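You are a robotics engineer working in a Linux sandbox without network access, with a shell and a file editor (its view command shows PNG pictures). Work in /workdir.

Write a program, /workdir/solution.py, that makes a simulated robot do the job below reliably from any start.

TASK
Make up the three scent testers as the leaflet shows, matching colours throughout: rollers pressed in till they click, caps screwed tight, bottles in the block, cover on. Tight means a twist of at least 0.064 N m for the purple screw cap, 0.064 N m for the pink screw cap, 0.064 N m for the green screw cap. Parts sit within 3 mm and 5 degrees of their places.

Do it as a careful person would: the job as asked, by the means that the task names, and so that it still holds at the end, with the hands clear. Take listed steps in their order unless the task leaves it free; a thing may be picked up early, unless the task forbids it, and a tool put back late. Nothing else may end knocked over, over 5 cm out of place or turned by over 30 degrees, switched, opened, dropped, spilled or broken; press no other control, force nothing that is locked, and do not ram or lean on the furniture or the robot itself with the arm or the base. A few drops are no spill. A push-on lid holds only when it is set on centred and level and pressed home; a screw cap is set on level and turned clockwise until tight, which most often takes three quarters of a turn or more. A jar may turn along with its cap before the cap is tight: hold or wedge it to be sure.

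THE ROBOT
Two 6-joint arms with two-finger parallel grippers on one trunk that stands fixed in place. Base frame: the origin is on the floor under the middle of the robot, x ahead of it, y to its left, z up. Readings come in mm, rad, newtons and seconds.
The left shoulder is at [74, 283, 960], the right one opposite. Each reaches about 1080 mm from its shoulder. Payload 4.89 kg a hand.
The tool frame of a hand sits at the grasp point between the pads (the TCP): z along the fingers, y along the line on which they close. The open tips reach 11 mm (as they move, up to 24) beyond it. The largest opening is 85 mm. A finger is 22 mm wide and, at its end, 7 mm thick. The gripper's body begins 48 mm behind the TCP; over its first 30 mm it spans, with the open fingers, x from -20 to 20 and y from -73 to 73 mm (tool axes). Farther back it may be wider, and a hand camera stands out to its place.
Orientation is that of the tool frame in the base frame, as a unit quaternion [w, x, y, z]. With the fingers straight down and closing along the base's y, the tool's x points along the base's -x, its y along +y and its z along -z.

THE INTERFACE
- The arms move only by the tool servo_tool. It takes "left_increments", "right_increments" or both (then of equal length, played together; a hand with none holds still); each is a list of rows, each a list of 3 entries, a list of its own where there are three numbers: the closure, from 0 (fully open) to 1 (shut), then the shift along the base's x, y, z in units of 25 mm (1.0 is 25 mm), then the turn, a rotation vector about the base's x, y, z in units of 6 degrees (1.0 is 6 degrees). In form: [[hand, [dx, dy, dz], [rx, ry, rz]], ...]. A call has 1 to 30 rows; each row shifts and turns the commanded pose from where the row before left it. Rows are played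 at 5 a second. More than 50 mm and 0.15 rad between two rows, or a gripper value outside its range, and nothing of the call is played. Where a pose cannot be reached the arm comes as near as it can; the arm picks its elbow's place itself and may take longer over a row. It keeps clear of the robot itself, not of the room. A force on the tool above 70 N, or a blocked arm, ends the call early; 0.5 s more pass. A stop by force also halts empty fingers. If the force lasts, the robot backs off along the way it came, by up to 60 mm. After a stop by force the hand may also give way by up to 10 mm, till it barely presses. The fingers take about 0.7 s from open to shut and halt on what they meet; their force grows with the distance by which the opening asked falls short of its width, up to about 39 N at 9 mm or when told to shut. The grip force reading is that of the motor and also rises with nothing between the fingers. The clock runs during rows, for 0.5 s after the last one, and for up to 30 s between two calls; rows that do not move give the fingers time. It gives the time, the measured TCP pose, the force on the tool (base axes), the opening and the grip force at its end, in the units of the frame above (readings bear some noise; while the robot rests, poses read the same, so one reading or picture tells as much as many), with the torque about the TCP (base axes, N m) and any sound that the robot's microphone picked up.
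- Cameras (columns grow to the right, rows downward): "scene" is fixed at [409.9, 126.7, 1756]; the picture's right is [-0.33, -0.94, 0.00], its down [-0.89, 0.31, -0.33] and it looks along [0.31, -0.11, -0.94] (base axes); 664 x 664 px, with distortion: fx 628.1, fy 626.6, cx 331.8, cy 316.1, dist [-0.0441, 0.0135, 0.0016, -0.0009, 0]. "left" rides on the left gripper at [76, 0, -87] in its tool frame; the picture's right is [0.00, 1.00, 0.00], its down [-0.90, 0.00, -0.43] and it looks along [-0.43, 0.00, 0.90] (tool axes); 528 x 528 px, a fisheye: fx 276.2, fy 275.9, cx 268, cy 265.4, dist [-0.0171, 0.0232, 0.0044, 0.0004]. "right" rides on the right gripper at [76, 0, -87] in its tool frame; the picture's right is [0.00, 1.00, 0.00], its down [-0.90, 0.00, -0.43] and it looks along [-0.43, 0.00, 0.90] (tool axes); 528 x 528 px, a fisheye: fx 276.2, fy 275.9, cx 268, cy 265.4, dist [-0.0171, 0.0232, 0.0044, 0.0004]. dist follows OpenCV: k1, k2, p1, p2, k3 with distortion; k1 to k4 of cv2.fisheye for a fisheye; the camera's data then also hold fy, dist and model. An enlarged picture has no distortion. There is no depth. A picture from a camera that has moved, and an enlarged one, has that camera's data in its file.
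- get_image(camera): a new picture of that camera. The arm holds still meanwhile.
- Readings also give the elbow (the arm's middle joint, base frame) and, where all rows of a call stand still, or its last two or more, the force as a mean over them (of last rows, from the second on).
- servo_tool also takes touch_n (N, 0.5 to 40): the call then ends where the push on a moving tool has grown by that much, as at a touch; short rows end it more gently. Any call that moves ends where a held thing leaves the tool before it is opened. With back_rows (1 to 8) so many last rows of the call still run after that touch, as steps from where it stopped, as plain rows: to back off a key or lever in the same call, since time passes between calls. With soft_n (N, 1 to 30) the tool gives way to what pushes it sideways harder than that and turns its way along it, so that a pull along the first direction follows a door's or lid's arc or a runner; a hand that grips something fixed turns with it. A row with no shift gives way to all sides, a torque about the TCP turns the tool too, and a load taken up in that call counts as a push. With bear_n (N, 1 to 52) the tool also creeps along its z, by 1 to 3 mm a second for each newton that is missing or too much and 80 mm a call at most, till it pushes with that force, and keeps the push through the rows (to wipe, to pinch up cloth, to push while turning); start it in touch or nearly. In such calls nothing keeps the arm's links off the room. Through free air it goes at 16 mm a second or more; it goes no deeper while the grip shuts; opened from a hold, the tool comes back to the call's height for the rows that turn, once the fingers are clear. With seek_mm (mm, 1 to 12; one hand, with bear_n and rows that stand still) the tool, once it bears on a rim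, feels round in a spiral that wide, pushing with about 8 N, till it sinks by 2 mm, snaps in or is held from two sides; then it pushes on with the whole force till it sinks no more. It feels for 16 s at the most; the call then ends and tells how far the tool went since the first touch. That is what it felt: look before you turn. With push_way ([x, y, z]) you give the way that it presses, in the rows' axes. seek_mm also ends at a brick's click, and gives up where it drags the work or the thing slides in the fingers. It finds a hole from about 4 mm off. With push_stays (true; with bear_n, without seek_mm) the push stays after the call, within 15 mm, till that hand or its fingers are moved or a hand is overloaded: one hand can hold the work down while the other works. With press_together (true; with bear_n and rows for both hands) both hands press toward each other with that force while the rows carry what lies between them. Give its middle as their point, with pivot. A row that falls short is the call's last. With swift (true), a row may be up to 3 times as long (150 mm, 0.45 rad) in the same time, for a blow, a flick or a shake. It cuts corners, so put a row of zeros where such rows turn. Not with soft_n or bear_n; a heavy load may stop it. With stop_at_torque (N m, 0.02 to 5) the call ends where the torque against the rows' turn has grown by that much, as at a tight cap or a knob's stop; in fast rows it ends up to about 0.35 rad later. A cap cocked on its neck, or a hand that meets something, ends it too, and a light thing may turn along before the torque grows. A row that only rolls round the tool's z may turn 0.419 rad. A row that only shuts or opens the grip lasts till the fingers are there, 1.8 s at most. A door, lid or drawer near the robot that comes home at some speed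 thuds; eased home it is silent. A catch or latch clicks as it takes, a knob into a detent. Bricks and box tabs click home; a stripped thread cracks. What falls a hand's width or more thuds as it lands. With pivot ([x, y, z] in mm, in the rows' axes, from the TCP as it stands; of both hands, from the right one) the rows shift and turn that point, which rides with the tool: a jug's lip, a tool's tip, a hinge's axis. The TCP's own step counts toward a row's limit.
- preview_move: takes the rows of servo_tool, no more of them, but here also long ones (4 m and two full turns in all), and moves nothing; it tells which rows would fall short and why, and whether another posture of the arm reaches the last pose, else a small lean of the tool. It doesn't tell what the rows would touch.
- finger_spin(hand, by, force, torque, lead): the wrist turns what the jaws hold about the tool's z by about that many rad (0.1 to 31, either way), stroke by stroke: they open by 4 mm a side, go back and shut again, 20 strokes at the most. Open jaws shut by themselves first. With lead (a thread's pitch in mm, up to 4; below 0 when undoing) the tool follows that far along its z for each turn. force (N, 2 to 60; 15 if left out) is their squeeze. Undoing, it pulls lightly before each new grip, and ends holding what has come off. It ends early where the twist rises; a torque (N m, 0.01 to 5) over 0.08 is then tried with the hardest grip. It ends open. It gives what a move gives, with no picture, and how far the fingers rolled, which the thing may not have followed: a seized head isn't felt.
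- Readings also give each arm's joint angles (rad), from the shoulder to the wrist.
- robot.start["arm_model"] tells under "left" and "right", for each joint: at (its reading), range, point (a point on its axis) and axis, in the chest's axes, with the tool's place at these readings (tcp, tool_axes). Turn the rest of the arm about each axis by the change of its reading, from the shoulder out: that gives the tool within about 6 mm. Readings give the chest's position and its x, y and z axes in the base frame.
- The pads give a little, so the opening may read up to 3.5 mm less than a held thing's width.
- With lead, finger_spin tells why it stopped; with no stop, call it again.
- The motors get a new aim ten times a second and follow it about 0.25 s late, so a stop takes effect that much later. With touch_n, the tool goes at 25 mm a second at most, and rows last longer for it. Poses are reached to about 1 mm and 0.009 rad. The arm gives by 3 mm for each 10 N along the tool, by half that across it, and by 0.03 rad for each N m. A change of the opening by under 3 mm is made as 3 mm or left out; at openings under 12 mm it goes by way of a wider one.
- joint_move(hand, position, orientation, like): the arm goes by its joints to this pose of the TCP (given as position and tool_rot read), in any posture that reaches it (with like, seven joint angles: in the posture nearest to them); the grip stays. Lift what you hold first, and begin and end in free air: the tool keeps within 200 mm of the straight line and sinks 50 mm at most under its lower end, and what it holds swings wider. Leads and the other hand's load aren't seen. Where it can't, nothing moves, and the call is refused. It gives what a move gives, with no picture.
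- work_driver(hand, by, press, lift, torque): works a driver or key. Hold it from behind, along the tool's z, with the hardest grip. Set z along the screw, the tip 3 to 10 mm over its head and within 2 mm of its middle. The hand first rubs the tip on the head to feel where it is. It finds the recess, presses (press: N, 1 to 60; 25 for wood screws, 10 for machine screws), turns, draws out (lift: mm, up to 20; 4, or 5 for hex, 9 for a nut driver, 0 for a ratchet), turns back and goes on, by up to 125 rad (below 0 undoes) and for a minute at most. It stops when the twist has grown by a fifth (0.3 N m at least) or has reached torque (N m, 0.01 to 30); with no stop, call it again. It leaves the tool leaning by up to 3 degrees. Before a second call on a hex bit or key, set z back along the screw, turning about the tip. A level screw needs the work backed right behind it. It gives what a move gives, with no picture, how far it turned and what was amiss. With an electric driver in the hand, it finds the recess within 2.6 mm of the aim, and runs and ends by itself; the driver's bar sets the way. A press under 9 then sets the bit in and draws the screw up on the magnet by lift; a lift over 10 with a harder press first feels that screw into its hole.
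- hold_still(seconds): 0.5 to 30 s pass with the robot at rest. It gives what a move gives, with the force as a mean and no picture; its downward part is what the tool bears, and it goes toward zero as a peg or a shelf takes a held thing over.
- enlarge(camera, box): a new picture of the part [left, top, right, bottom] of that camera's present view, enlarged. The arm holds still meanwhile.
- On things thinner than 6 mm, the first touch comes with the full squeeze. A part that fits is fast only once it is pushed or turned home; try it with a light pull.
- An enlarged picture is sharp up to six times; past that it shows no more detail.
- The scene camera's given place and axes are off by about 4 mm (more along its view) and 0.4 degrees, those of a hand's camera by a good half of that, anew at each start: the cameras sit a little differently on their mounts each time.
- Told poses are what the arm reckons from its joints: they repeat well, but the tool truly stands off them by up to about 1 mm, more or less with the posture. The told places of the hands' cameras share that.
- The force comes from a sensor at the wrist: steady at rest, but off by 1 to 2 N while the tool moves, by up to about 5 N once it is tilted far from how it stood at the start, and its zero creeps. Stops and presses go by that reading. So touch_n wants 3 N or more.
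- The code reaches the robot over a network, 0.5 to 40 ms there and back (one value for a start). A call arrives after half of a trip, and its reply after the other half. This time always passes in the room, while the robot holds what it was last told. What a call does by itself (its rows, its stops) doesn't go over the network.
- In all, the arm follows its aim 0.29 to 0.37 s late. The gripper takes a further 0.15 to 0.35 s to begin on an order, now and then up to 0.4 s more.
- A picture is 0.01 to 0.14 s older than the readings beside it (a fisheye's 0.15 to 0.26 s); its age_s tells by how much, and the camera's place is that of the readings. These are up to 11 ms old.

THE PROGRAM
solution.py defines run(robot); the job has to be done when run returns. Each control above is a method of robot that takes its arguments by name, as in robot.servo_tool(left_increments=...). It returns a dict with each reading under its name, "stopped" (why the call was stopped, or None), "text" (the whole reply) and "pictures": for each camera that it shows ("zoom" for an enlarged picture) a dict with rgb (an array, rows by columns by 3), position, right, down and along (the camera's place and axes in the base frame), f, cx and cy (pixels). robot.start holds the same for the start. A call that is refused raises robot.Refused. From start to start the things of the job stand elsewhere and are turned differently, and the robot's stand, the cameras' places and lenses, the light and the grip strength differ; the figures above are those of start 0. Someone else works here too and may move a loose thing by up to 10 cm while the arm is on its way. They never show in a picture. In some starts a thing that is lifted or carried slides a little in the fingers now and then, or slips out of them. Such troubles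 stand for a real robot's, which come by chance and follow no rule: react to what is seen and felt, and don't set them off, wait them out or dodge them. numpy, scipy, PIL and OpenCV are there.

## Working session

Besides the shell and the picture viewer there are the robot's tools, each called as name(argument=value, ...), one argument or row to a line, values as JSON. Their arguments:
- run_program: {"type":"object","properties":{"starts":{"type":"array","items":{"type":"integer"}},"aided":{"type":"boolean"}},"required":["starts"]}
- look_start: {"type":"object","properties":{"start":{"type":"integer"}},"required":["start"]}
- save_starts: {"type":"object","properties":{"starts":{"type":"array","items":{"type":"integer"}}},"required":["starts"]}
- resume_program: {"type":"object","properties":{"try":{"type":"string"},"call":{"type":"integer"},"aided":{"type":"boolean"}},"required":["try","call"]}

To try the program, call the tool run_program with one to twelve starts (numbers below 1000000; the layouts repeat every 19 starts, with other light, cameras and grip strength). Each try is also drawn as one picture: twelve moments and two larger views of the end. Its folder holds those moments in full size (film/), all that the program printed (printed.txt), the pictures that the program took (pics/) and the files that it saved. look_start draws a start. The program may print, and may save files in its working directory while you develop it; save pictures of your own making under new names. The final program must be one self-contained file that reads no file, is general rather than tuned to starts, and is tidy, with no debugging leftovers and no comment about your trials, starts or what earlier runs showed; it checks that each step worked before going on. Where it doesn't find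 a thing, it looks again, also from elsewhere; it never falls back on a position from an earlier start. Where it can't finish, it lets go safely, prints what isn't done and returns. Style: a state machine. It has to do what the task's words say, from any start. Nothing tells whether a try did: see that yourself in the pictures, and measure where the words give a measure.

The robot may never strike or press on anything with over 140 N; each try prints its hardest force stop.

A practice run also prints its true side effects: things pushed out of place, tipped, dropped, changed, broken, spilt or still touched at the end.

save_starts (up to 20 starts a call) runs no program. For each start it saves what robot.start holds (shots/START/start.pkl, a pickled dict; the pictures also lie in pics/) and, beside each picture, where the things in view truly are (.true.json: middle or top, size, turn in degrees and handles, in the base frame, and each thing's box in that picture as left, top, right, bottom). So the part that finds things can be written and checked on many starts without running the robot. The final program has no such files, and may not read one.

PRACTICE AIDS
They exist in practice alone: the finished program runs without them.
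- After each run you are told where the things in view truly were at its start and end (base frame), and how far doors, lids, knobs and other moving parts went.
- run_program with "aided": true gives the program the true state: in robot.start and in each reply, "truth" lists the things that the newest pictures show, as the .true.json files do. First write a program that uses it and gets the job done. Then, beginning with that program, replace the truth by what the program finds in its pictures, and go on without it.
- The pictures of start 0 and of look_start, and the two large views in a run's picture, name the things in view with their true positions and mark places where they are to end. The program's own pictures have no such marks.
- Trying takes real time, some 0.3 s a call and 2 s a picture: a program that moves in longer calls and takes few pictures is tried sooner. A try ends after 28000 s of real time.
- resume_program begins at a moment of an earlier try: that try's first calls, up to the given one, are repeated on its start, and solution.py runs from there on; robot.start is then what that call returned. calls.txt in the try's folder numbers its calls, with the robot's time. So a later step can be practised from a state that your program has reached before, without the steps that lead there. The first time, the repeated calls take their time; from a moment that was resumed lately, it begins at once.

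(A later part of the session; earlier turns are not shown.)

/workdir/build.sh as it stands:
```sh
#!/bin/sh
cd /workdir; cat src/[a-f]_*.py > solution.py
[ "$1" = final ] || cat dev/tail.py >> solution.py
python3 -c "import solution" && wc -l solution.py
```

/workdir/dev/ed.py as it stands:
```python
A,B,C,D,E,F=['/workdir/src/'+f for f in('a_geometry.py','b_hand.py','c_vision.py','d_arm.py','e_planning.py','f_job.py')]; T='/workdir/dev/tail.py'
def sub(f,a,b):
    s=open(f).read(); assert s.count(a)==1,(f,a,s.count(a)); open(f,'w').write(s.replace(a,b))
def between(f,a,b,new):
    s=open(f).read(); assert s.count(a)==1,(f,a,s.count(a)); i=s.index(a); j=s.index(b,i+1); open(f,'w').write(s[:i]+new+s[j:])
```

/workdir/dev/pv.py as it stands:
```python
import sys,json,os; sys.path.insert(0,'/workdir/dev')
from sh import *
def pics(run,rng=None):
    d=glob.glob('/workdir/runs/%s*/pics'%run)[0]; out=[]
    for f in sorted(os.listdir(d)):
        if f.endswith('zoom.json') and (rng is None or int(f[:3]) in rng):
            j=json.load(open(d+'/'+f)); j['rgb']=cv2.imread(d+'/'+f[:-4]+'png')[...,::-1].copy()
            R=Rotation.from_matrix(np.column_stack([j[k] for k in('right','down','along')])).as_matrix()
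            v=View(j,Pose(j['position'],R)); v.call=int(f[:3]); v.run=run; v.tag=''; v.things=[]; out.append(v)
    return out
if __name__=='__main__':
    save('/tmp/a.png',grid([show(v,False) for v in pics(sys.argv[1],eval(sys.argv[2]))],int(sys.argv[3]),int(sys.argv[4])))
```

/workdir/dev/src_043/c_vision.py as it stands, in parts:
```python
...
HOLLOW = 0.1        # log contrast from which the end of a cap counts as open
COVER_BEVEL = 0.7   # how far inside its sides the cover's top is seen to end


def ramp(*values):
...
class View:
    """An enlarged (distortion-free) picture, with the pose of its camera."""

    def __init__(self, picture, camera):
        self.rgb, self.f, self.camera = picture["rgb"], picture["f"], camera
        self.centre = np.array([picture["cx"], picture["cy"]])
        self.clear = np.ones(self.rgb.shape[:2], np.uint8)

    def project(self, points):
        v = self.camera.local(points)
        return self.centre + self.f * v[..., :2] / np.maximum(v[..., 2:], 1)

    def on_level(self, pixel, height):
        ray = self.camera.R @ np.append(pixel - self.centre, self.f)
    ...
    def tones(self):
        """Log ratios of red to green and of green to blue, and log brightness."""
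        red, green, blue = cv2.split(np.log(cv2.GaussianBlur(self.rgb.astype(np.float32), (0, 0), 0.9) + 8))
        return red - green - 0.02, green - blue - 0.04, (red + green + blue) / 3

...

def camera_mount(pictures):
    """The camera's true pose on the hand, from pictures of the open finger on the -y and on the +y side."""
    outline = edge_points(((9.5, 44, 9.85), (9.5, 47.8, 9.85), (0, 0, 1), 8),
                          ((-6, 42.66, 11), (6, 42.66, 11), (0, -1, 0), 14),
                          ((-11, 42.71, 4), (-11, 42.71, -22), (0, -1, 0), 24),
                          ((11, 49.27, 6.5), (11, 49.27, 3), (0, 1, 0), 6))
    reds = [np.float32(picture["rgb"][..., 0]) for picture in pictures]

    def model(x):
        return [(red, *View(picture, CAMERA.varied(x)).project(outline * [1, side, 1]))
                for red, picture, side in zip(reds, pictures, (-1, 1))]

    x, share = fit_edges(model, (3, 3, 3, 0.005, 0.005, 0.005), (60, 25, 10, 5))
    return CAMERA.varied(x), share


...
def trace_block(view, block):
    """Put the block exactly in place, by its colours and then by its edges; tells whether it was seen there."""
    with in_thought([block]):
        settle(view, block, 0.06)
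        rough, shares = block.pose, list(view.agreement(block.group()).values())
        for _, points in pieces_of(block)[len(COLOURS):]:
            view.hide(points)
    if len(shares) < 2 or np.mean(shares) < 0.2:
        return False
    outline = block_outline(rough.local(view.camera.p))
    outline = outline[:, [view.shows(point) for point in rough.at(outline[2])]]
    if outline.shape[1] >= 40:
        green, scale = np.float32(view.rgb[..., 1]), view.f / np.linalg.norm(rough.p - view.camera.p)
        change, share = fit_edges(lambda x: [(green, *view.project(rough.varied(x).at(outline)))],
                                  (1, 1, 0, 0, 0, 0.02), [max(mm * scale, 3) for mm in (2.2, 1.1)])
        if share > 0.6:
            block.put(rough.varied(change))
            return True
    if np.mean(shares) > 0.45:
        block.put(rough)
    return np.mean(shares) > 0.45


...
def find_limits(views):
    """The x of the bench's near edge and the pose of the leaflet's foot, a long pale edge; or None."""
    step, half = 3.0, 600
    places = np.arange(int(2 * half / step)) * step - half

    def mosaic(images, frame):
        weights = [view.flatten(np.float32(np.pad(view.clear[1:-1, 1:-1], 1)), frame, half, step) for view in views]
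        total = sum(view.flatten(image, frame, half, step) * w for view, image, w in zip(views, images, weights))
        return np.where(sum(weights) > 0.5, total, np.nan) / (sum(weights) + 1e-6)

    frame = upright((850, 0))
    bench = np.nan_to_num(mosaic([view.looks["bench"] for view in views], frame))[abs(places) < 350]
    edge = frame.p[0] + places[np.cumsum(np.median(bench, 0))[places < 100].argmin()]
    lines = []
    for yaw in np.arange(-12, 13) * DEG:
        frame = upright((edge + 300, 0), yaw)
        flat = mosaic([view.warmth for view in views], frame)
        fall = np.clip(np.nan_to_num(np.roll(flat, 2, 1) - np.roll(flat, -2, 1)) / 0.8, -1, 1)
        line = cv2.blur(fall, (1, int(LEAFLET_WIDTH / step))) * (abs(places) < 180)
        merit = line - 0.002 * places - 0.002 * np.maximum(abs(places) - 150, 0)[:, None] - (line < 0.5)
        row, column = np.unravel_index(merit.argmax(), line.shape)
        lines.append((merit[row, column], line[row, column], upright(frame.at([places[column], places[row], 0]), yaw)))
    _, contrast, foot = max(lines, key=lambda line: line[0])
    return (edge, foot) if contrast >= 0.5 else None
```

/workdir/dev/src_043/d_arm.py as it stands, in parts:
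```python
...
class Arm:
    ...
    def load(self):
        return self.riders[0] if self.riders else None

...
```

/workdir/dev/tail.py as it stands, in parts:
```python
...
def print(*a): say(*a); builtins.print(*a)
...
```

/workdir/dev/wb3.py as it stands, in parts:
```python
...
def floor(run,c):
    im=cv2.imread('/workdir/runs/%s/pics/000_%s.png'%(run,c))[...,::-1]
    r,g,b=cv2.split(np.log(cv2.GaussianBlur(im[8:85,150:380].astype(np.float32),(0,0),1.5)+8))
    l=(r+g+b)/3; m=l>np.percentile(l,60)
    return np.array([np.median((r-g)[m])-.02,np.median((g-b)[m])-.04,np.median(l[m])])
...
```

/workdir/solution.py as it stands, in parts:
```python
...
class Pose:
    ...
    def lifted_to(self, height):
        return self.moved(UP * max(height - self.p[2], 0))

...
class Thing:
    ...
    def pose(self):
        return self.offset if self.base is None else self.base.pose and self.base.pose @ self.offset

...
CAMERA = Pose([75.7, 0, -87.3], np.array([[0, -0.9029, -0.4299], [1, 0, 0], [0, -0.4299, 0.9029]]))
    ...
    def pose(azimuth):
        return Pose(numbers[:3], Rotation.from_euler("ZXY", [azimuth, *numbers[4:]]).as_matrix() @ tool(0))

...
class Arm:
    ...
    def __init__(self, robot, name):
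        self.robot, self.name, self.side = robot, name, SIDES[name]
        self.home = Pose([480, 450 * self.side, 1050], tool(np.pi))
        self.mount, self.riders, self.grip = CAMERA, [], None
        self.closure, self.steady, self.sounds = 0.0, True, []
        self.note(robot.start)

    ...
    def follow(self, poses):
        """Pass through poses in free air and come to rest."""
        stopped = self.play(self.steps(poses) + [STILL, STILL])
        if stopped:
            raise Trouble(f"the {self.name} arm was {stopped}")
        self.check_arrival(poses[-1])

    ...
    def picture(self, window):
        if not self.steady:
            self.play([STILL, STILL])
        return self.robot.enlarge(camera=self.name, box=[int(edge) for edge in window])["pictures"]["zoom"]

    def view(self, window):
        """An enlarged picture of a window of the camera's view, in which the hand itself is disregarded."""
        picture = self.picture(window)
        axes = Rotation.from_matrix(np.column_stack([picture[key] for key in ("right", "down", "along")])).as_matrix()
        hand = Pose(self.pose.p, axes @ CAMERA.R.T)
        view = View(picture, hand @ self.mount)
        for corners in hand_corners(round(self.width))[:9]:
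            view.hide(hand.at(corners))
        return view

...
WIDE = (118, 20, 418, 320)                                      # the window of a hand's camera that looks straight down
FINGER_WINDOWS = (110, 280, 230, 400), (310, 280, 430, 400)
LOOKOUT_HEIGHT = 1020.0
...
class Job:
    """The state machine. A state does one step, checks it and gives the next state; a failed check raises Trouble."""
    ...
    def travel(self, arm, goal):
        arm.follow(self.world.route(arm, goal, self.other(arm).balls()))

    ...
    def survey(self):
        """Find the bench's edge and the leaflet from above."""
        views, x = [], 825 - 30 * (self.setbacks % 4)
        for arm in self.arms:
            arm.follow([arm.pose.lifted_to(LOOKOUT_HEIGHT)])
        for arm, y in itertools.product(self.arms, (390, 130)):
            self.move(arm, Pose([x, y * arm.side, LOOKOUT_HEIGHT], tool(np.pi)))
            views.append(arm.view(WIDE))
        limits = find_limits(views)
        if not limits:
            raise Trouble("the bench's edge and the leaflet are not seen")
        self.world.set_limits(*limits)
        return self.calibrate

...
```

View /workdir/runs/043_start118/film.png

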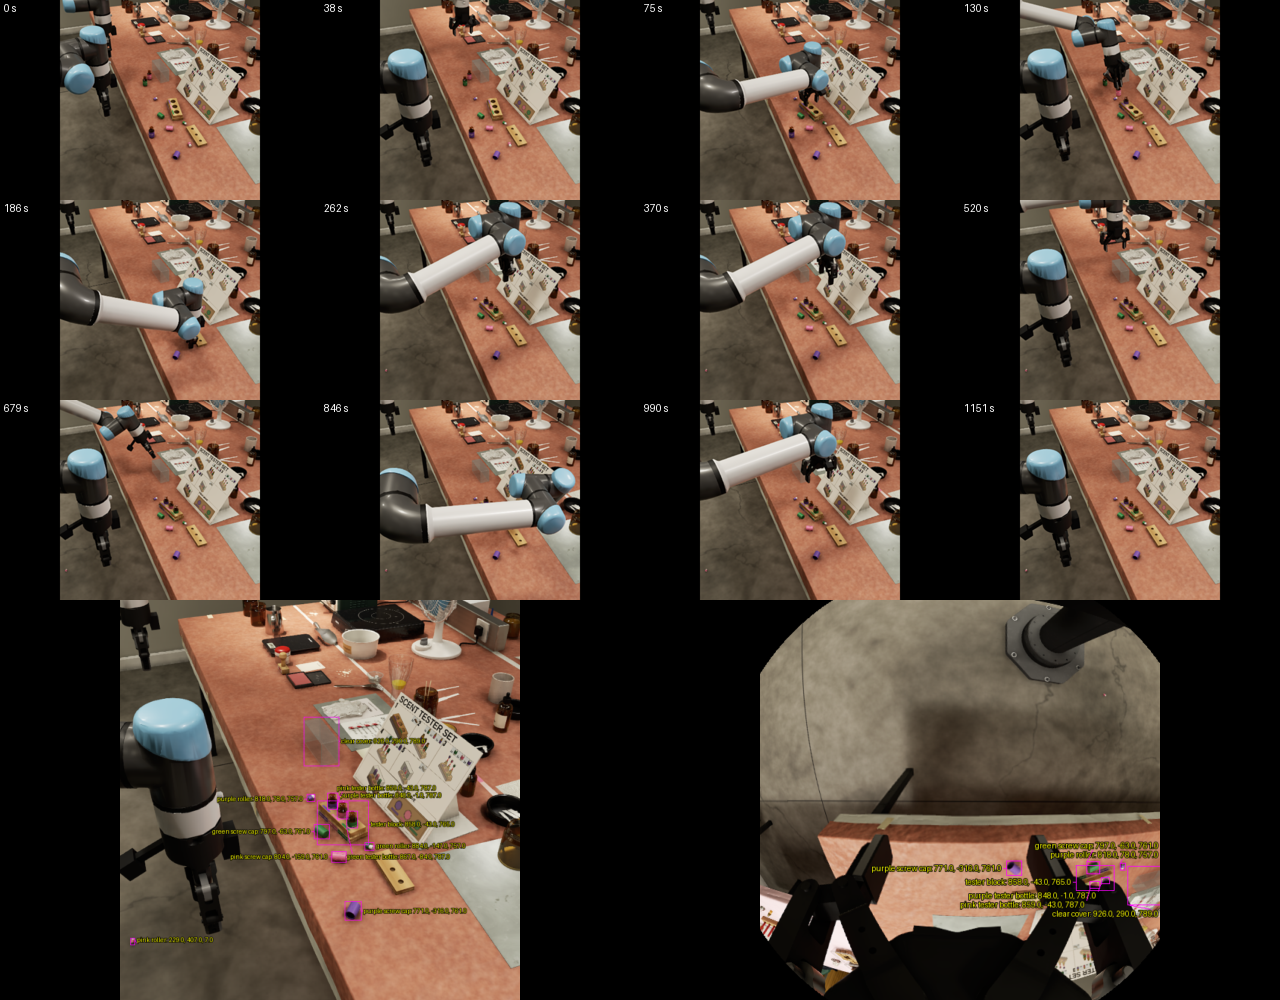

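```bash
cd /workdir && sed -n 108,135p runs/043_start118/calls.txt | awk '{printf "%s:%s:%s ", $1,$2,substr($4,1,1)}'; echo; for n in 096 106 118 127 140; do python3 -c "
import json;j=json.load(open('runs/043_start118/pics/${n}_zoom.json'));print($((10#$n)),j['position'],j['along'])"; done; sed -n 121,373p src/e_planning.py
```

```text
108:165.8:s 109:167.0:s 110:168.3:s 111:169.5:s 112:171.1:s 113:176.4:s 114:180.6:s 115:180.6:e 116:181.9:s 117:183.7:s 118:184.8:s 119:185.8:s 120:187.0:s 121:188.2:s 122:192.1:s 123:193.3:s 124:194.3:s 125:195.6:s 126:196.9:s 127:198.1:s 128:199.3:s 129:200.9:s 130:204.6:s 131:204.6:e 132:205.8:s 133:207.7:s 134:208.7:s 135:209.7:s 
96 [816.4, 270.7, 969.0] [0.1764, 0.0379, -0.9836]
106 [823.5, -42.9, 1012.3] [-0.0565, 0.1724, -0.9834]
118 [813.2, 227.6, 974.3] [-0.0559, -0.0487, -0.9973]
127 [920.1, -5.9, 1052.1] [0.0043, -0.076, -0.9971]
140 [777.5, -253.3, 906.8] [0.4063, -0.1402, -0.903]
    def assembled(self, apart=None, only=None):
        """In thought, seat all bottles, rollers and caps but one; or only one."""
        with in_thought(self.things):
            for thing in self.things:
                if thing.colour and thing.base is None and thing is not apart and only in (None, thing):
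                    thing.put(seat_pose(self.seat(thing)), self.seat(thing).base)
            yield

    def is_free(self, thing, pose, margin):
        """Whether a loose thing would have room at a pose."""
        others = np.vstack([self.backdrop, *(other.balls() for other in self.things
                                             if other.pose and other not in thing.group())])
        balls = np.column_stack([pose.at(thing.shape.bulk[:, :3]), thing.shape.bulk[:, 3]])
        return (balls[:, 0].min() > self.edge + 20 and self.in_bounds(balls[:, :3]).all()
                and (cdist(balls[:, :3], others[:, :3]) - balls[:, 3:] - others[:, 3]).min() > margin)

    def best_pick(self, arm, thing, grip):
        """Score and spin of the best way for an arm to take a thing with a grip."""
        room = Clearance(self, arm, [thing] if thing is self.block else thing.group())

        def score(spin):
            pose = spun(thing.pose, spin) @ grip_pose(thing.kind, grip)
            if grip.shy and pose.at(hand_corners(int(grip.width)))[..., 2].min() < BENCH + 1:
                return -np.inf
            ease = room.score([pose, pose.backed(HOVER), pose.backed(HOVER / 3), pose.moved(LIFT * UP)], grip.opening)
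            sight = np.linspace(pose.backed(HOVER).at(CAMERA.p), thing.middle, 14)[:-2]
            return ease - 5 * (ease > -np.inf and room.between(np.insert(sight, 3, 12, axis=1)) < 0)

        return max((score(spin), spin) for spin in (ALL_ROUND if grip.shy else spins(thing.kind, thing.pose, grip)))

    def best_placing(self, arm, thing, grip, seat):
        """Score and spin of the best way for an arm to put a thing, held with a grip, on a seat."""
        target = [] if seat.base in (None, self.block) else seat.base.group()
        room = Clearance(self, arm, thing.group() + target)

        def score(spin):
            pose = spun(seat_pose(seat), spin) @ grip_pose(thing.kind, grip)
            return room.score([pose, pose.moved(UP * max(seat.depth + 12, LIFT))], grip.width + 8)

        return max((score(spin), spin) for spin in spins(thing.kind, seat_pose(seat), grip))

    def picks(self, arms, thing, makeshift=False):
        """The ways to take a thing as it is now, as plans without a seat."""
        if thing.lying:
            options = thing.grips.lying + thing.grips.makeshift * makeshift
        else:
            options = thing.grips.standing if thing.pose.R[2, 2] > 0 else thing.grips.upturned * makeshift
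        if thing.perched:
            slanting = [thing.grips.standing[0]._replace(lean=lean) for lean in (0, 20, -20, 40, -40)]
            options = [grip._replace(shy=3) for grip in itertools.chain(slanting, *thing.grips[1:])]
        ways = [(arm, grip, *self.best_pick(arm, thing, grip), rank)
                for arm in arms for rank, grip in enumerate(options)]
        return [Plan(score - min(1.5 * rank, 5 + rank / 10), arm, thing, grip, spin, None)
                for arm, grip, score, spin, rank in ways if score > -np.inf]

    def plans(self, picks, seat, placing):
        """Those picks that can be completed on a seat; placing(arm, grip) gives the score of that."""
        plans = [pick._replace(score=pick.score + placing(pick.arm, pick.grip), seat=seat) for pick in picks]
        return [plan for plan in plans if plan.score > -np.inf]

    def placer(self, thing, seat):
        return lru_cache(maxsize=None)(lambda arm, grip: self.best_placing(arm, thing, grip, seat)[0])

    def direct_plans(self, arms, thing):
        seat = self.seat(thing)
        return self.plans(self.picks(arms, thing), seat, self.placer(thing, seat))

    def rests(self, thing, plans, near):
        """Free poses in which a thing, taken as in one of some plans, could wait on the bench; near a place first."""
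        stands = thing.kind == "bottle" and any(plan.grip not in thing.grips.makeshift for plan in plans)
        spots = box(np.arange(self.edge + 50, self.leaflet.p[0] - 40, 35), np.arange(-385, 386, 35), (0,))
        for spot in sorted(spots, key=lambda spot: np.linalg.norm((spot - near)[:2])):
            if thing.colour is None:
                poses = [upright(spot, yaw) for yaw in np.arange(0, 180, 45) * DEG]
            elif plans[0].grip.shy:
                poses = [upright(spot), *lying_poses(thing.kind, spot)]
            else:
                poses = [upright(spot)] if stands else lying_poses(thing.kind, spot)
            if self.is_free(thing, upright(spot), 28):
                yield from (pose for pose in poses if self.is_free(thing, pose, 18))

    def relay_plans(self, arms, thing):
        """Plans that set a thing down where it can then be taken straight to its seat."""
        picks, seat = self.picks(arms, thing, makeshift=True), self.seat(thing)
        with self.assembled(thing, only=seat.base):
            placing, found = self.placer(thing, seat), []
            placings = [placing(arm, grip) for arm in arms for grip in thing.grips.lying + thing.grips.standing]
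        if not picks or max(placings) == -np.inf:
            return []
        for pose in itertools.islice(self.rests(thing, picks, [self.edge + 110, self.block.pose.p[1] / 2, 0]), 240):
            rest = Seat(None, pose, 0)
            first = self.plans(picks, rest, self.placer(thing, rest))
            with self.assembled(thing):
                thing.put(pose)
                second = first and self.plans(self.picks(arms, thing), seat, placing)
            if second:
                found += [plan._replace(score=plan.score + max(then.score for then in second)) for plan in first]
            if len({id(plan.seat) for plan in found}) > 8:
                break
        return found

    def stroke(self, arm, bottle, cap_height):
        """The longest clockwise series of tool poses in which an arm can turn a bottle's cap from above."""
        room = Clearance(self, arm, bottle.group())
        place = bottle.pose.at(grip_pose("bottle", TOP_GRIP).p + UP * (cap_height - CAP_HOME))
        poses = [Pose(place, tool(azimuth)) for azimuth in np.arange(0, 2 * np.pi - 0.01, STROKE_STEP)]
        poses.sort(key=lambda pose: posture(arm.side, pose).roll)
        best, first = [], None
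        for index, pose in enumerate(poses):
            if room.gap(pose, TOP_GRIP.width) < 1:
                first = None
            elif room.score([pose, pose.backed(HOVER)], TOP_GRIP.opening) > -np.inf:
                first = index if first is None else first
                best = max(best, poses[first:index + 1], key=len)
        return best

    def station(self, arm, helper, bottle):
        """Where an arm can twist a tester's cap while the helper holds it: the helper's pose and the twist's ends."""
        rooms = [Clearance(self, each, bottle.group()) for each in (arm, helper)]
        top, side = grip_pose("bottle", TOP_GRIP), grip_pose("bottle", BODY_GRIP)
        depths = np.arange(self.edge + 70, self.leaflet.p[0] - 60, 40)
        spots = box(depths, np.arange(-200, 201, 40), (785, 815, 850, 885))
        for spot in sorted(spots, key=lambda spot: np.linalg.norm((spot - bottle.pose.p)[:2]) + 3 * spot[2]):
            if rooms[0].between(bottle.shape.bulk + [*spot, 0]) < 18:
                continue
            for azimuth in np.arange(90, 151, 15) * DEG * -helper.side:
                foot = upright(spot, azimuth, spot[2])
                hold, ends = foot @ side, [spun(foot, spin) @ top for spin in (TWIST / 2, -TWIST / 2)]
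                if (rooms[1].score([hold, hold.backed(35), hold.backed(70)], BODY_GRIP.opening) > 10
                        and rooms[0].score([*ends, foot @ top], TOP_GRIP.opening) > 10):
                    return hold, ends
        return None

    def pressing(self, arms, thing):
        """The arm and the tool axes that suit best to press on the top of a seated part with shut fingers."""
        place = thing.pose.at(UP * (thing.shape.size[2] + tip_reach(0)))
        rooms = {arm: Clearance(self, arm, [thing]) for arm in arms}
        options = [(arm, Pose(place, tool(azimuth))) for arm in arms for azimuth in np.arange(0, 360, 20) * DEG]
        arm, pose = max(options, key=lambda way: rooms[way[0]].score([way[1].moved(12 * UP)], 0))
        return arm, pose.R

    def vantage(self, arm, goal):
        """A tool pose over a goal at the block and turned as it is, from which the camera sees the block well."""
        room, held = Clearance(self, arm), arm.held()
        lowest = goal.at(np.vstack([held[:, :3] - held[:, 3:] * goal.R[2], [0, 0, tip_reach(arm.width)]]))[:, 2].min()
        rise = max(part.corners()[:, 2].max() for part in self.block.group()) + 14 - lowest
        marks = self.block.pose.at(box((-64, -42, -21, 0, 21, 42, 64), (STRIP_Y, 0, -STRIP_Y), (BLOCK_TOP + 5,)))
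        frame = upright(goal.p, bearing(goal.R[:, 1]), goal.p[2] + max(rise, 0))
        shifts = box(*[np.arange(-120, 121, 30)] * 2, (0, 30, 70))
        options = [(Pose(frame.at(shift), goal.R), np.linalg.norm(shift) / 400) for shift in shifts]
        options.sort(key=lambda option: option[1] - in_sight(option[0], arm.width, held, marks).mean())
        return next((pose for pose, _ in options if room.gap(pose, arm.width, held) > 12), Pose(frame.p, goal.R))

    def viewpoints(self, arms, place):
        """Three arms and tool poses that give slanting views of a place from sides as far apart as may be."""
        options, chosen = [], []
        for arm in arms:
            room = Clearance(self, arm)
            for azimuth, lean in itertools.product(range(0, 360, 20), (-28, -14, 0)):
                axes = tool(azimuth * DEG, lean * DEG)
                pose = Pose(place - axes @ (CAMERA.p + [-62, 0, 232]), axes)
                if room.gap(pose, OPEN) > 25 and room.score([pose], OPEN) > 0:
                    options.append((arm, pose, pose.at(CAMERA.p)))
        while options and len(chosen) < 3:
            taken = [eye for _, _, eye in chosen] or [place + 240 * UP]
            chosen.append(max(options, key=lambda option: cdist([option[2]], taken).min()))
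        return [(arm, pose) for arm in arms for viewer, pose, _ in chosen if viewer is arm]

    def rehearse(self, arms, least=-np.inf):
        """The loose parts in the order in which they go in best, and the score of the hardest of these steps."""
        def ease(thing):
            options = thing.grips.standing if thing.kind in ("bottle", "cover") else thing.grips.lying
            return max(self.best_placing(arm, thing, grip, self.seat(thing))[0] - rank / 2
                       for arm in arms for rank, grip in enumerate(options))

        stages = [[thing for thing in parts if thing.base is None]
                  for parts in (self.bottles.values(), self.rollers.values(), self.caps.values(), [self.cover])]
        places = {thing: thing.pose for stage in stages for thing in stage}
        order, worst = [], np.inf
        with self.assembled():
            if not all(any(len(self.stroke(arm, bottle, height)) * STROKE_STEP > np.pi for arm in arms)
                       for height in (CAP_REST + 15, CAP_REST) for bottle in self.bottles.values()):
                worst = -np.inf
            for stage in reversed(stages):
                while stage and worst >= least:
                    scores = [ease(thing) for thing in stage]
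                    order.insert(0, stage.pop(np.argmax(scores)))
                    order[0].put(places[order[0]])
                    worst = min(worst, max(scores))
        return order, worst

    def boxed_in(self, arms, thing):
        """Whether a loose part will be out of the hands' reach once the testers stand in the block."""
        with self.assembled(thing):
            return not self.picks(arms, thing, makeshift=True)

    def shift_plans(self, arms, thing, works):
        """Plans that move a thing as little as it takes for works() to hold."""
        picks = self.picks(arms, thing, makeshift=True)
        distances = {"rack": (18, 30), "block": (20, 32, 43, 75)}.get(thing.kind, (45, 75, 110, 25))
        yaws = (0, 12, -12, 23, -23) if thing is self.block else (0,)
        for far, yaw, way in itertools.product(distances, yaws, (180, 135, 225, 90, 270, 45, 315, 0)) if picks else ():
            rest = Seat(None, Pose(thing.pose.p + far * heading(way * DEG), turn(yaw * DEG * UP) @ thing.pose.R), 0)
            plans = self.is_free(thing, rest.offset, 10) and self.plans(picks, rest, self.placer(thing, rest))
            with in_thought([thing]):
                thing.put(rest.offset)
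                if plans and works():
                    return plans
        return []

    def room_plans(self, arms, thing):
        """Plans that shift a neighbour which keeps the hands from taking a thing."""
        def can_take():
            return bool(self.picks(arms, thing, makeshift=True))

        if can_take():
            return []
        for other in self.things:
            if other.pose and not other.base and 0 < np.linalg.norm(other.middle - thing.middle) < 190:
                with in_thought([other]):
                    other.put(None)
                    helps = can_take()
                plans = helps and self.shift_plans(arms, other, can_take)
                if plans:
                    return plans
        return []

    def route(self, arm, goal, *further):
        """Tool poses that lead clear of everything from where an arm is to a goal: up, across and down.

        A load is carried as low as may be; an empty hand rather passes over anything that may stand on the bench."""
        room, held = Clearance(self, arm, (), *further), arm.held()
        start, end = coordinates(arm.side, arm.pose), coordinates(arm.side, goal)
        snug = [min(room.gap(pose, arm.width, held) - 1.5, 3) for pose in (arm.pose, goal)]
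        low, high = (0, 810, 835, 860), (885, 915, 950, 1000, 1060)
        heights = low + high if arm.load or np.linalg.norm((end - start)[:2]) < 60 else high + low[::-1]
        for back, height in itertools.product((0, 50, 110, 220), heights):
            up, over = start.copy(), end.copy()
            up[2], over[2] = max(start[2], height), max(end[2], height)
            via = (up + over) / 2 - [back, 0, 0, 0, 0, 0]
            if abs(start[5] - end[5]) > 0.6:
                flatter, steeper = sorted((start, end), key=lambda numbers: abs(numbers[5]))
                via[3:] = steeper[3], 0, flatter[5]
            poses, corners = [], [start, up, via, over, end]
            for a, b, margin in zip(corners, corners[1:], (snug[0], 12, 12, snug[1])):
                count = int(np.ceil(max(np.linalg.norm(b[:3] - a[:3]) / 38, np.linalg.norm(b[3:] - a[3:]) / 0.135)))
                leg = [within_reach(arm.side, numbers) for numbers in np.linspace(a, b, 2 * count + 1)[1:]]
                if any(room.gap(pose, arm.width, held) < margin for pose in leg):
                    break
                poses += leg[1::2] + leg[-1:] * (b is not via or back > 0)
            else:
                return poses or [goal]
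        raise Trouble(f"the {arm.name} arm finds no way")
```

```bash
cd /workdir && python3 dev/pv.py 043_start118 "(140,158,167,173,176,179)" 3 400; for n in 158 167 173; do python3 -c "
import json;j=json.load(open('runs/043_start118/pics/${n}_zoom.json'));print($((10#$n)),j['position'],j['along'])"; done; sed -n 170,200p src/a_geometry.py
```

```text
158 [681.8, 70.8, 883.2] [0.3343, -0.5721, -0.749]
167 [832.7, -261.6, 948.7] [-0.1293, 0.7839, -0.6072]
173 [843.2, 205.2, 1106.4] [-0.0052, -0.4317, -0.9021]
    """Grips in which the fingers close along a part's axis: straight, and leaning either way for each (tilt, aside)."""
    ways = [(0, 0), *((tilt * sign, aside * sign) for tilt, aside in ways for sign in (1, -1))]
    return tuple(Grip(length / 2, length - 0.3, length + 7, 90 + tilt, (roll, 0, 0), aside)
                 for tilt, aside in ways for roll in (90, -90))


TOP_GRIP, BODY_GRIP = Grip(CAP_HOME + 19, 22.4, 31, 0), Grip(8, 24.8, 50, 78)   # on a tester's cap and on its bottle
BY_THE_LABEL = grips(14, 24.8, 34, (90, -90, 62, -62, 120, -120), asides=(0, 14, -14))
GRIPS = {
    "bottle": Grips(grips(46, 16.3, 30, (0, 15, 30)), grips(46, 16.3, 30, (76, 62, 50)),
                    BY_THE_LABEL + grips(46, 16.3, 30, (90, -90)) + endwise(58, (26, 0), (26, -8))),
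    "tester": Grips((TOP_GRIP,), grips(*TOP_GRIP[:3], (76, 62, 50)), BY_THE_LABEL + grips(*TOP_GRIP[:3], (90, -90))),
    "roller": Grips(grips(7.5, 13.9, 22, (0,)), grips(7.5, 13.9, 22, (84, 78, 74)),
                    grips(7.5, 13.9, 22, (94, -94, 106, -106, -82, 124, -124)) + grips(0, 13.9, 22, (62, -62))
                    + endwise(23.4, (26, 3), (14, -7))
                    + grips(-3, 13.9, 20, (118, -118)) + grips(8, 13.9, 20, (68, -68)),
                    grips(7.5, 13.9, 22, (140, 128))),
    "cap": Grips(grips(5, 22.4, 31, (0, 20)), grips(5, 22.4, 31, (72, 60, 48)),
                 grips(5, 22.4, 31, (90, -90, 112, -112, -68, 130, -130, -50))
                 + endwise(31, (26, 0), (26, -9))
                 + grips(-11, 22.4, 29, (116, -116)) + grips(22, 22.4, 29, (64, -64)),
                 grips(5, 22.4, 31, (140, 128))),
    "cover": Grips(grips(58, 54, 74, (0, 12, -12, 22, -22))),
    "block": Grips(grips(20, 46, 56, (0, 12, -12, 22, -22), (0, 180))),
    "rack": Grips(grips(3, 44, 56, (0, 12, -12), (0, 180), (0, 30, -30))),
}


class Thing:
    """A part that rests on the bench or rides on a base (another part or a hand); its pose is None while unknown."""
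```

View /tmp/a.png

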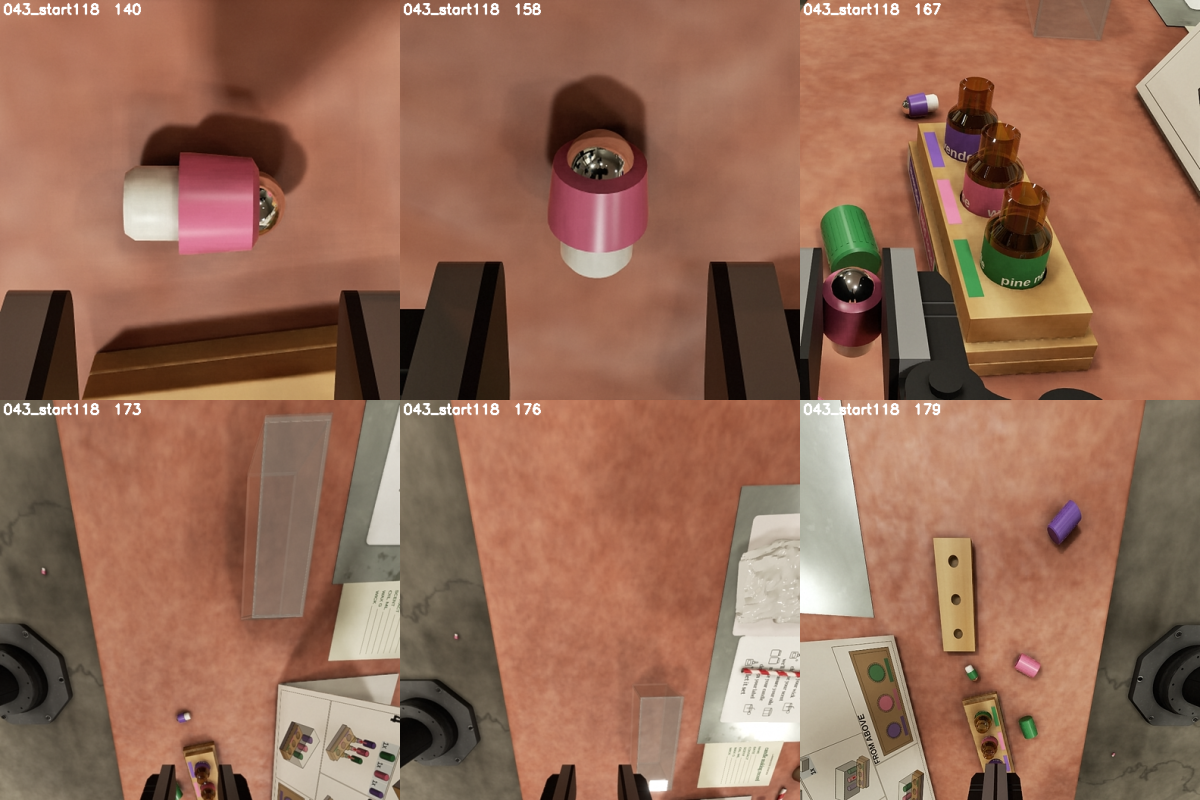

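```bash
cd /workdir && python3 - <<'E'
exec(open('/workdir/dev/ed.py').read())
sub(C,'''COVER_BEVEL = 0.7   # how far inside its sides the cover's top is seen to end
''','''COVER_BEVEL = 0.7   # how far inside its sides the cover's top is seen to end
FLOOR_TONE = np.array([0.046, 0.115])   # log ratios of red to green and of green to blue of the floor in white light
''')
sub(C,'''    """An enlarged (distortion-free) picture, with the pose of its camera."""

    def __init__(self, picture, camera):
        self.rgb, self.f, self.camera = picture["rgb"], picture["f"], camera
''','''    """An enlarged (distortion-free) picture, with the pose and the colour cast of its camera."""

    def __init__(self, picture, camera, cast=(0.0, 0.0)):
        self.rgb, self.f, self.camera, self.cast = picture["rgb"], picture["f"], camera, cast
''')
sub(C,'return red - green - 0.02, green - blue - 0.04, (red + green + blue) / 3','return red - green - self.cast[0], green - blue - self.cast[1], (red + green + blue) / 3')
sub(C,'''def camera_mount(pictures):''','''def colour_cast(picture):
    """How far a camera and the light shift the tones of bright things, from a picture of the floor."""
    a, b, light = View(picture, CAMERA).tones
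    lit = light >= np.percentile(light, 60)
    return (0.75 * (np.median([a[lit], b[lit]], axis=1) - FLOOR_TONE)).tolist()


def camera_mount(pictures):''')
sub(C,'''    if len(shares) < 2 or np.mean(shares) < 0.2:''','''    if len(shares) < 2 or np.mean(shares) < 0.05:''')
sub(C,'''frame))[abs(places) < 350]''','''frame), nan=-0.1)[abs(places) < 350]''')
sub(D,'self.mount, self.riders, self.grip = CAMERA, [], None','self.mount, self.cast, self.riders, self.grip = CAMERA, (0.0, 0.0), [], None')
sub(D,'view = View(picture, hand @ self.mount)','view = View(picture, hand @ self.mount, self.cast)')
sub(F,'''FINGER_WINDOWS =''','''FLOOR_WINDOW = (188, 20, 348, 180)
FINGER_WINDOWS =''')
sub(F,'''        """Find the bench's edge and the leaflet from above."""
        views, x = [], 825 - 30 * (self.setbacks % 4)
        for arm in self.arms:
            arm.follow([arm.pose.lifted_to(LOOKOUT_HEIGHT)])
''','''        """Balance the cameras' colours on the floor, then find the bench's edge and the leaflet from above."""
        views, x = [], 810 - 30 * (self.setbacks % 4)
        for arm in self.arms:
            arm.follow([arm.pose.lifted_to(LOOKOUT_HEIGHT)])
        for arm in self.arms:
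            self.travel(arm, arm.home)
            arm.cast = colour_cast(arm.picture(FLOOR_WINDOW))
''')
E
grep -n "nan=-0.1" src/c_vision.py; ./build.sh final; cat >> solution.py <<'E'

def run(robot):
    job=Job(robot); job.survey(); print([np.round(a.cast,3) for a in job.arms],job.world.edge,job.world.leaflet.p)
E
```

```text
422:    bench = np.nan_to_num(mosaic([view.looks["bench"] for view in views], frame), nan=-0.1)[abs(places) < 350]
1824 solution.py
```

run_program(
  starts=[111,104,20,102,21,7],
  aided=true,
)

```text
start 111: the program ran to its end; ended at 25 s after 15 calls; force stops 0; side effects: none; picture: runs/044_start111/film.png
truly, at the start (base frame, mm): tester block middle [695.0, 33.0, 765.0], turned 39.0 degrees; purple tester bottle middle [630.0, 136.0, 779.0], turned 150.0 degrees; pink tester bottle middle [668.0, 255.0, 779.0], turned 80.0 degrees; green tester bottle middle [587.0, -13.0, 779.0], turned 172.0 degrees; clear cover middle [697.0, 365.0, 789.0], turned -98.0 degrees; purple roller middle [599.0, -67.0, 757.0], turned 143.0 degrees; purple screw cap middle [736.0, 173.0, 761.0], turned -126.0 degrees; pink roller middle [801.0, -185.0, 757.0], turned 21.0 degrees; pink screw cap middle [640.0, -135.0, 761.0], turned -32.0 degrees; green roller middle [589.0, -165.0, 757.0], turned -137.0 degrees; green screw cap middle [700.0, -244.0, 761.0], turned 82.0 degrees; roller rack middle [750.0, -140.0, 756.0], turned -90.0 degrees; leaflet middle [884.0, 60.0, 870.0], turned -90.0 degrees; record card middle [948.0, 314.0, 751.0], turned -88.0 degrees; paper straw middle [960.0, 478.0, 756.0], turned 176.0 degrees; instruction card middle [984.0, 463.0, 752.0], turned -90.0 degrees
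truly, at the end (base frame, mm): tester block middle [695.0, 33.0, 765.0], turned 39.0 degrees; purple tester bottle middle [630.0, 136.0, 779.0], turned 150.0 degrees; pink tester bottle middle [668.0, 255.0, 779.0], turned 80.0 degrees; green tester bottle middle [587.0, -13.0, 779.0], turned 172.0 degrees; clear cover middle [697.0, 365.0, 789.0], turned -98.0 degrees; purple roller middle [599.0, -67.0, 757.0], turned 143.0 degrees; purple screw cap middle [736.0, 173.0, 761.0], turned -126.0 degrees; pink roller middle [801.0, -185.0, 757.0], turned 21.0 degrees; pink screw cap middle [640.0, -135.0, 761.0], turned -32.0 degrees; green roller middle [589.0, -165.0, 757.0], turned -137.0 degrees; green screw cap middle [700.0, -244.0, 761.0], turned 82.0 degrees; roller rack middle [750.0, -140.0, 756.0], turned -90.0 degrees; leaflet middle [884.0, 60.0, 870.0], turned -90.0 degrees; candle jar middle [1039.0, -201.0, 798.0], turned -20.0 degrees; metal sheet middle [979.0, -288.0, 751.0], turned -93.0 degrees; spray button middle [1075.0, 56.0, 854.0], slid to -0.0 (shut 0.0, open 4.0)
truly, parts that move: spray button slides from 0 (shut) to 4 (open) mm: -0 at the start, -0 to -0 on the way, -0 at the end
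[array([0.129, 0.096]), array([0.011, 0.027])] 541.0 [793.  60. 750.]

start 104: the program ran to its end; ended at 24 s after 15 calls; force stops 0; side effects: none; picture: runs/044_start104/film.png
truly, at the start (base frame, mm): tester block middle [825.0, 130.0, 765.0], turned 99.0 degrees; purple tester bottle middle [748.0, -22.0, 779.0], turned -177.0 degrees; pink tester bottle middle [794.0, -2.0, 779.0], turned 65.0 degrees; green tester bottle middle [858.0, -51.0, 779.0], turned -45.0 degrees; clear cover middle [771.0, 272.0, 789.0], turned 20.0 degrees; purple roller middle [747.0, -89.0, 757.0], turned -44.0 degrees; purple screw cap middle [727.0, -299.0, 761.0], turned -111.0 degrees; pink roller middle [705.0, -404.0, 757.0], turned -47.0 degrees; pink screw cap middle [799.0, -68.0, 761.0], turned 27.0 degrees; green roller middle [679.0, -231.0, 757.0], turned -95.0 degrees; green screw cap middle [712.0, 51.0, 761.0], turned 47.0 degrees; roller rack middle [850.0, -240.0, 756.0], turned -90.0 degrees
truly, at the end (base frame, mm): tester block middle [825.0, 130.0, 765.0], turned 99.0 degrees; purple tester bottle middle [748.0, -22.0, 779.0], turned -177.0 degrees; pink tester bottle middle [794.0, -2.0, 779.0], turned 65.0 degrees; green tester bottle middle [858.0, -51.0, 779.0], turned -45.0 degrees; clear cover middle [771.0, 272.0, 789.0], turned 20.0 degrees; purple roller middle [747.0, -89.0, 757.0], turned -44.0 degrees; purple screw cap middle [727.0, -299.0, 761.0], turned -111.0 degrees; pink roller middle [705.0, -404.0, 757.0], turned -47.0 degrees; pink screw cap middle [799.0, -68.0, 761.0], turned 27.0 degrees; green roller middle [679.0, -231.0, 757.0], turned -95.0 degrees; green screw cap middle [712.0, 51.0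, 761.0], turned 47.0 degrees; roller rack middle [850.0, -240.0, 756.0], turned -90.0 degrees; leaflet middle [1001.0, -19.0, 870.0], turned -88.0 degrees; candle jar middle [1139.0, -301.0, 798.0], turned -20.0 degrees
[array([0.077, 0.082]), array([-0.022,  0.021])] 640.0 [910.64646613 -19.03601979 750.        ]

start 20: the program ran to its end; ended at 24 s after 15 calls; force stops 0; side effects: none; picture: runs/044_start20/film.png
truly, at the start (base frame, mm): tester block middle [824.0, 46.0, 765.0], turned -169.0 degrees; purple tester bottle middle [760.0, 145.0, 779.0], turned -144.0 degrees; pink tester bottle middle [862.0, 382.0, 779.0], turned 124.0 degrees; green tester bottle middle [762.0, -135.0, 779.0], turned -83.0 degrees; clear cover middle [789.0, 268.0, 789.0], turned -109.0 degrees; purple roller middle [803.0, -124.0, 757.0], turned -172.0 degrees; purple screw cap middle [794.0, -344.0, 761.0], turned -146.0 degrees; pink roller middle [878.0, -362.0, 757.0], turned -9.0 degrees; pink screw cap middle [813.0, -287.0, 761.0], turned -70.0 degrees; green roller middle [848.0, -98.0, 757.0], turned 167.0 degrees; green screw cap middle [881.0, -45.0, 761.0], turned 37.0 degrees; roller rack middle [900.0, -190.0, 756.0], turned -90.0 degrees
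truly, at the end (base frame, mm): tester block middle [824.0, 46.0, 765.0], turned -169.0 degrees; purple tester bottle middle [760.0, 145.0, 779.0], turned -144.0 degrees; pink tester bottle middle [862.0, 382.0, 779.0], turned 124.0 degrees; green tester bottle middle [762.0, -135.0, 779.0], turned -83.0 degrees; clear cover middle [789.0, 268.0, 789.0], turned -109.0 degrees; purple roller middle [803.0, -124.0, 757.0], turned -172.0 degrees; purple screw cap middle [794.0, -344.0, 761.0], turned -146.0 degrees; pink roller middle [878.0, -362.0, 757.0], turned -9.0 degrees; pink screw cap middle [813.0, -287.0, 761.0], turned -70.0 degrees; green roller middle [848.0, -98.0, 757.0], turned 167.0 degrees; green screw cap middle [881.0, -45.0, 761.0], turned 37.0 degrees; roller rack middle [900.0, -190.0, 756.0], turned -90.0 degrees; leaflet middle [1045.0, 23.0, 870.0], turned -85.0 degrees
[array([-0.012, -0.002]), array([-0.053, -0.051])] 691.0 [956.55677159  15.05536505 750.        ]

start 102: the program ran to its end; ended at 24 s after 15 calls; force stops 0; side effects: none; picture: runs/044_start102/film.png
truly, at the start (base frame, mm): tester block middle [795.0, -8.0, 765.0], turned -86.0 degrees; purple tester bottle middle [676.0, 299.0, 779.0], turned -71.0 degrees; pink tester bottle middle [712.0, 189.0, 779.0], turned -120.0 degrees; green tester bottle middle [667.0, -80.0, 779.0], turned 56.0 degrees; clear cover middle [768.0, 360.0, 789.0], turned 91.0 degrees; purple roller middle [687.0, -189.0, 757.0], turned -160.0 degrees; purple screw cap middle [680.0, -132.0, 761.0], turned 29.0 degrees; pink roller middle [799.0, 131.0, 757.0], turned 141.0 degrees; pink screw cap middle [677.0, -246.0, 761.0], turned 6.0 degrees; green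 roller middle [733.0, -201.0, 757.0], turned -77.0 degrees; green screw cap middle [720.0, 112.0, 761.0], turned -17.0 degrees; roller rack middle [800.0, -190.0, 756.0], turned -90.0 degrees; metal sheet middle [1029.0, -338.0, 751.0], turned -93.0 degrees
truly, at the end (base frame, mm): tester block middle [795.0, -8.0, 765.0], turned -86.0 degrees; purple tester bottle middle [676.0, 299.0, 779.0], turned -71.0 degrees; pink tester bottle middle [712.0, 189.0, 779.0], turned -120.0 degrees; green tester bottle middle [667.0, -80.0, 779.0], turned 56.0 degrees; clear cover middle [768.0, 360.0, 789.0], turned 91.0 degrees; purple roller middle [687.0, -189.0, 757.0], turned -160.0 degrees; purple screw cap middle [680.0, -132.0, 761.0], turned 29.0 degrees; pink roller middle [799.0, 131.0, 757.0], turned 141.0 degrees; pink screw cap middle [677.0, -246.0, 761.0], turned 6.0 degrees; green roller middle [733.0, -201.0, 757.0], turned -77.0 degrees; green screw cap middle [720.0, 112.0, 761.0], turned -17.0 degrees; roller rack middle [800.0, -190.0, 756.0], turned -90.0 degrees; leaflet middle [939.0, 13.0, 870.0], turned -88.0 degrees; spray button middle [1125.0, 6.0, 854.0], slid to -0.0 (shut 0.0, open 4.0); candle jar middle [1089.0, -251.0, 798.0], turned -20.0 degrees; spray head middle [1125.0, 6.0, 801.0], turned -50.0 degrees
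truly, parts that move: spray button slides from 0 (shut) to 4 (open) mm: -0 at the start, -0 to -0 on the way, -0 at the end
[array([-0.04 ,  0.037]), array([0.006, 0.055])] 592.0 [846.60861882  10.42221257 750.        ]

start 21: the program ran to its end; ended at 25 s after 15 calls; force stops 0; side effects: none; picture: runs/044_start21/film.png
truly, at the start (base frame, mm): tester block middle [705.0, -81.0, 765.0], turned -74.0 degrees; purple tester bottle middle [855.0, -53.0, 779.0], turned 41.0 degrees; pink tester bottle middle [844.0, -167.0, 779.0], turned 92.0 degrees; green tester bottle middle [767.0, 156.0, 779.0], turned 41.0 degrees; clear cover middle [835.0, 223.0, 789.0], turned -94.0 degrees; purple roller middle [697.0, -345.0, 757.0], turned -171.0 degrees; purple screw cap middle [738.0, -277.0, 761.0], turned -156.0 degrees; pink roller middle [805.0, -5.0, 757.0], turned -6.0 degrees; pink screw cap middle [743.0, -392.0, 761.0], turned 111.0 degrees; green roller middle [799.0, -187.0, 757.0], turned -9.0 degrees; green screw cap middle [855.0, -404.0, 761.0], turned -95.0 degrees; roller rack middle [850.0, -290.0, 756.0], turned -90.0 degrees
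truly, at the end (base frame, mm): tester block middle [705.0, -81.0, 765.0], turned -74.0 degrees; purple tester bottle middle [855.0, -53.0, 779.0], turned 41.0 degrees; pink tester bottle middle [844.0, -167.0, 779.0], turned 92.0 degrees; green tester bottle middle [767.0, 156.0, 779.0], turned 41.0 degrees; clear cover middle [835.0, 223.0, 789.0], turned -94.0 degrees; purple roller middle [697.0, -345.0, 757.0], turned -171.0 degrees; purple screw cap middle [738.0, -277.0, 761.0], turned -156.0 degrees; pink roller middle [805.0, -5.0, 757.0], turned -6.0 degrees; pink screw cap middle [743.0, -392.0, 761.0], turned 111.0 degrees; green roller middle [799.0, -187.0, 757.0], turned -9.0 degrees; green screw cap middle [855.0, -404.0, 761.0], turned -95.0 degrees; leaflet middle [1011.0, -74.0, 870.0], turned -86.0 degrees; roller rack middle [850.0, -290.0, 756.0], turned -90.0 degrees; spray button middle [1175.0, -94.0, 854.0], slid to -0.0 (shut 0.0, open 4.0)
truly, parts that move: spray button slides from 0 (shut) to 4 (open) mm: -0 at the start, -0 to -0 on the way, -0 at the end
[array([0.064, 0.072]), array([0.021, 0.04 ])] 640.0 [922.88947518 -79.79492428 750.        ]

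start 7: the program ran to its end; ended at 24 s after 15 calls; force stops 0; side effects: none; picture: runs/044_start7/film.png
truly, at the start (base frame, mm): tester block middle [795.0, -8.0, 765.0], turned -86.0 degrees; purple tester bottle middle [676.0, 299.0, 779.0], turned -71.0 degrees; pink tester bottle middle [712.0, 189.0, 779.0], turned -120.0 degrees; green tester bottle middle [667.0, -80.0, 779.0], turned 56.0 degrees; clear cover middle [768.0, 360.0, 789.0], turned 91.0 degrees; purple roller middle [687.0, -189.0, 757.0], turned -160.0 degrees; purple screw cap middle [680.0, -132.0, 761.0], turned 29.0 degrees; pink roller middle [799.0, 131.0, 757.0], turned 141.0 degrees; pink screw cap middle [677.0, -246.0, 761.0], turned 6.0 degrees; green roller middle [733.0, -201.0, 757.0], turned -77.0 degrees; green screw cap middle [720.0, 112.0, 761.0], turned -17.0 degrees; roller rack middle [800.0, -190.0, 756.0], turned -90.0 degrees; paper straw middle [1010.0, 428.0, 756.0], turned 176.0 degrees; record card middle [998.0, 264.0, 751.0], turned -88.0 degrees; instruction card middle [1034.0, 413.0, 752.0], turned -90.0 degrees; scent menu middle [1040.0, 420.0, 751.0], turned -91.0 degrees
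truly, at the end (base frame, mm): tester block middle [795.0, -8.0, 765.0], turned -86.0 degrees; purple tester bottle middle [676.0, 299.0, 779.0], turned -71.0 degrees; pink tester bottle middle [712.0, 189.0, 779.0], turned -120.0 degrees; green tester bottle middle [667.0, -80.0, 779.0], turned 56.0 degrees; clear cover middle [768.0, 360.0, 789.0], turned 91.0 degrees; purple roller middle [687.0, -189.0, 757.0], turned -160.0 degrees; purple screw cap middle [680.0, -132.0, 761.0], turned 29.0 degrees; pink roller middle [799.0, 131.0, 757.0], turned 141.0 degrees; pink screw cap middle [677.0, -246.0, 761.0], turned 6.0 degrees; green roller middle [733.0, -201.0, 757.0], turned -77.0 degrees; green screw cap middle [720.0, 112.0, 761.0], turned -17.0 degrees; roller rack middle [800.0, -190.0, 756.0], turned -90.0 degrees; leaflet middle [939.0, 13.0, 870.0], turned -88.0 degrees; candle jar middle [1089.0, -251.0, 798.0], turned -20.0 degrees; metal sheet middle [1029.0, -338.0, 751.0], turned -93.0 degrees; scent strip middle [1162.0, -153.0, 779.0], turned -100.0 degrees
[array([-0.011,  0.019]), array([-0.042,  0.002])] 592.0 [852.5002653   13.62978203 750.        ]
```

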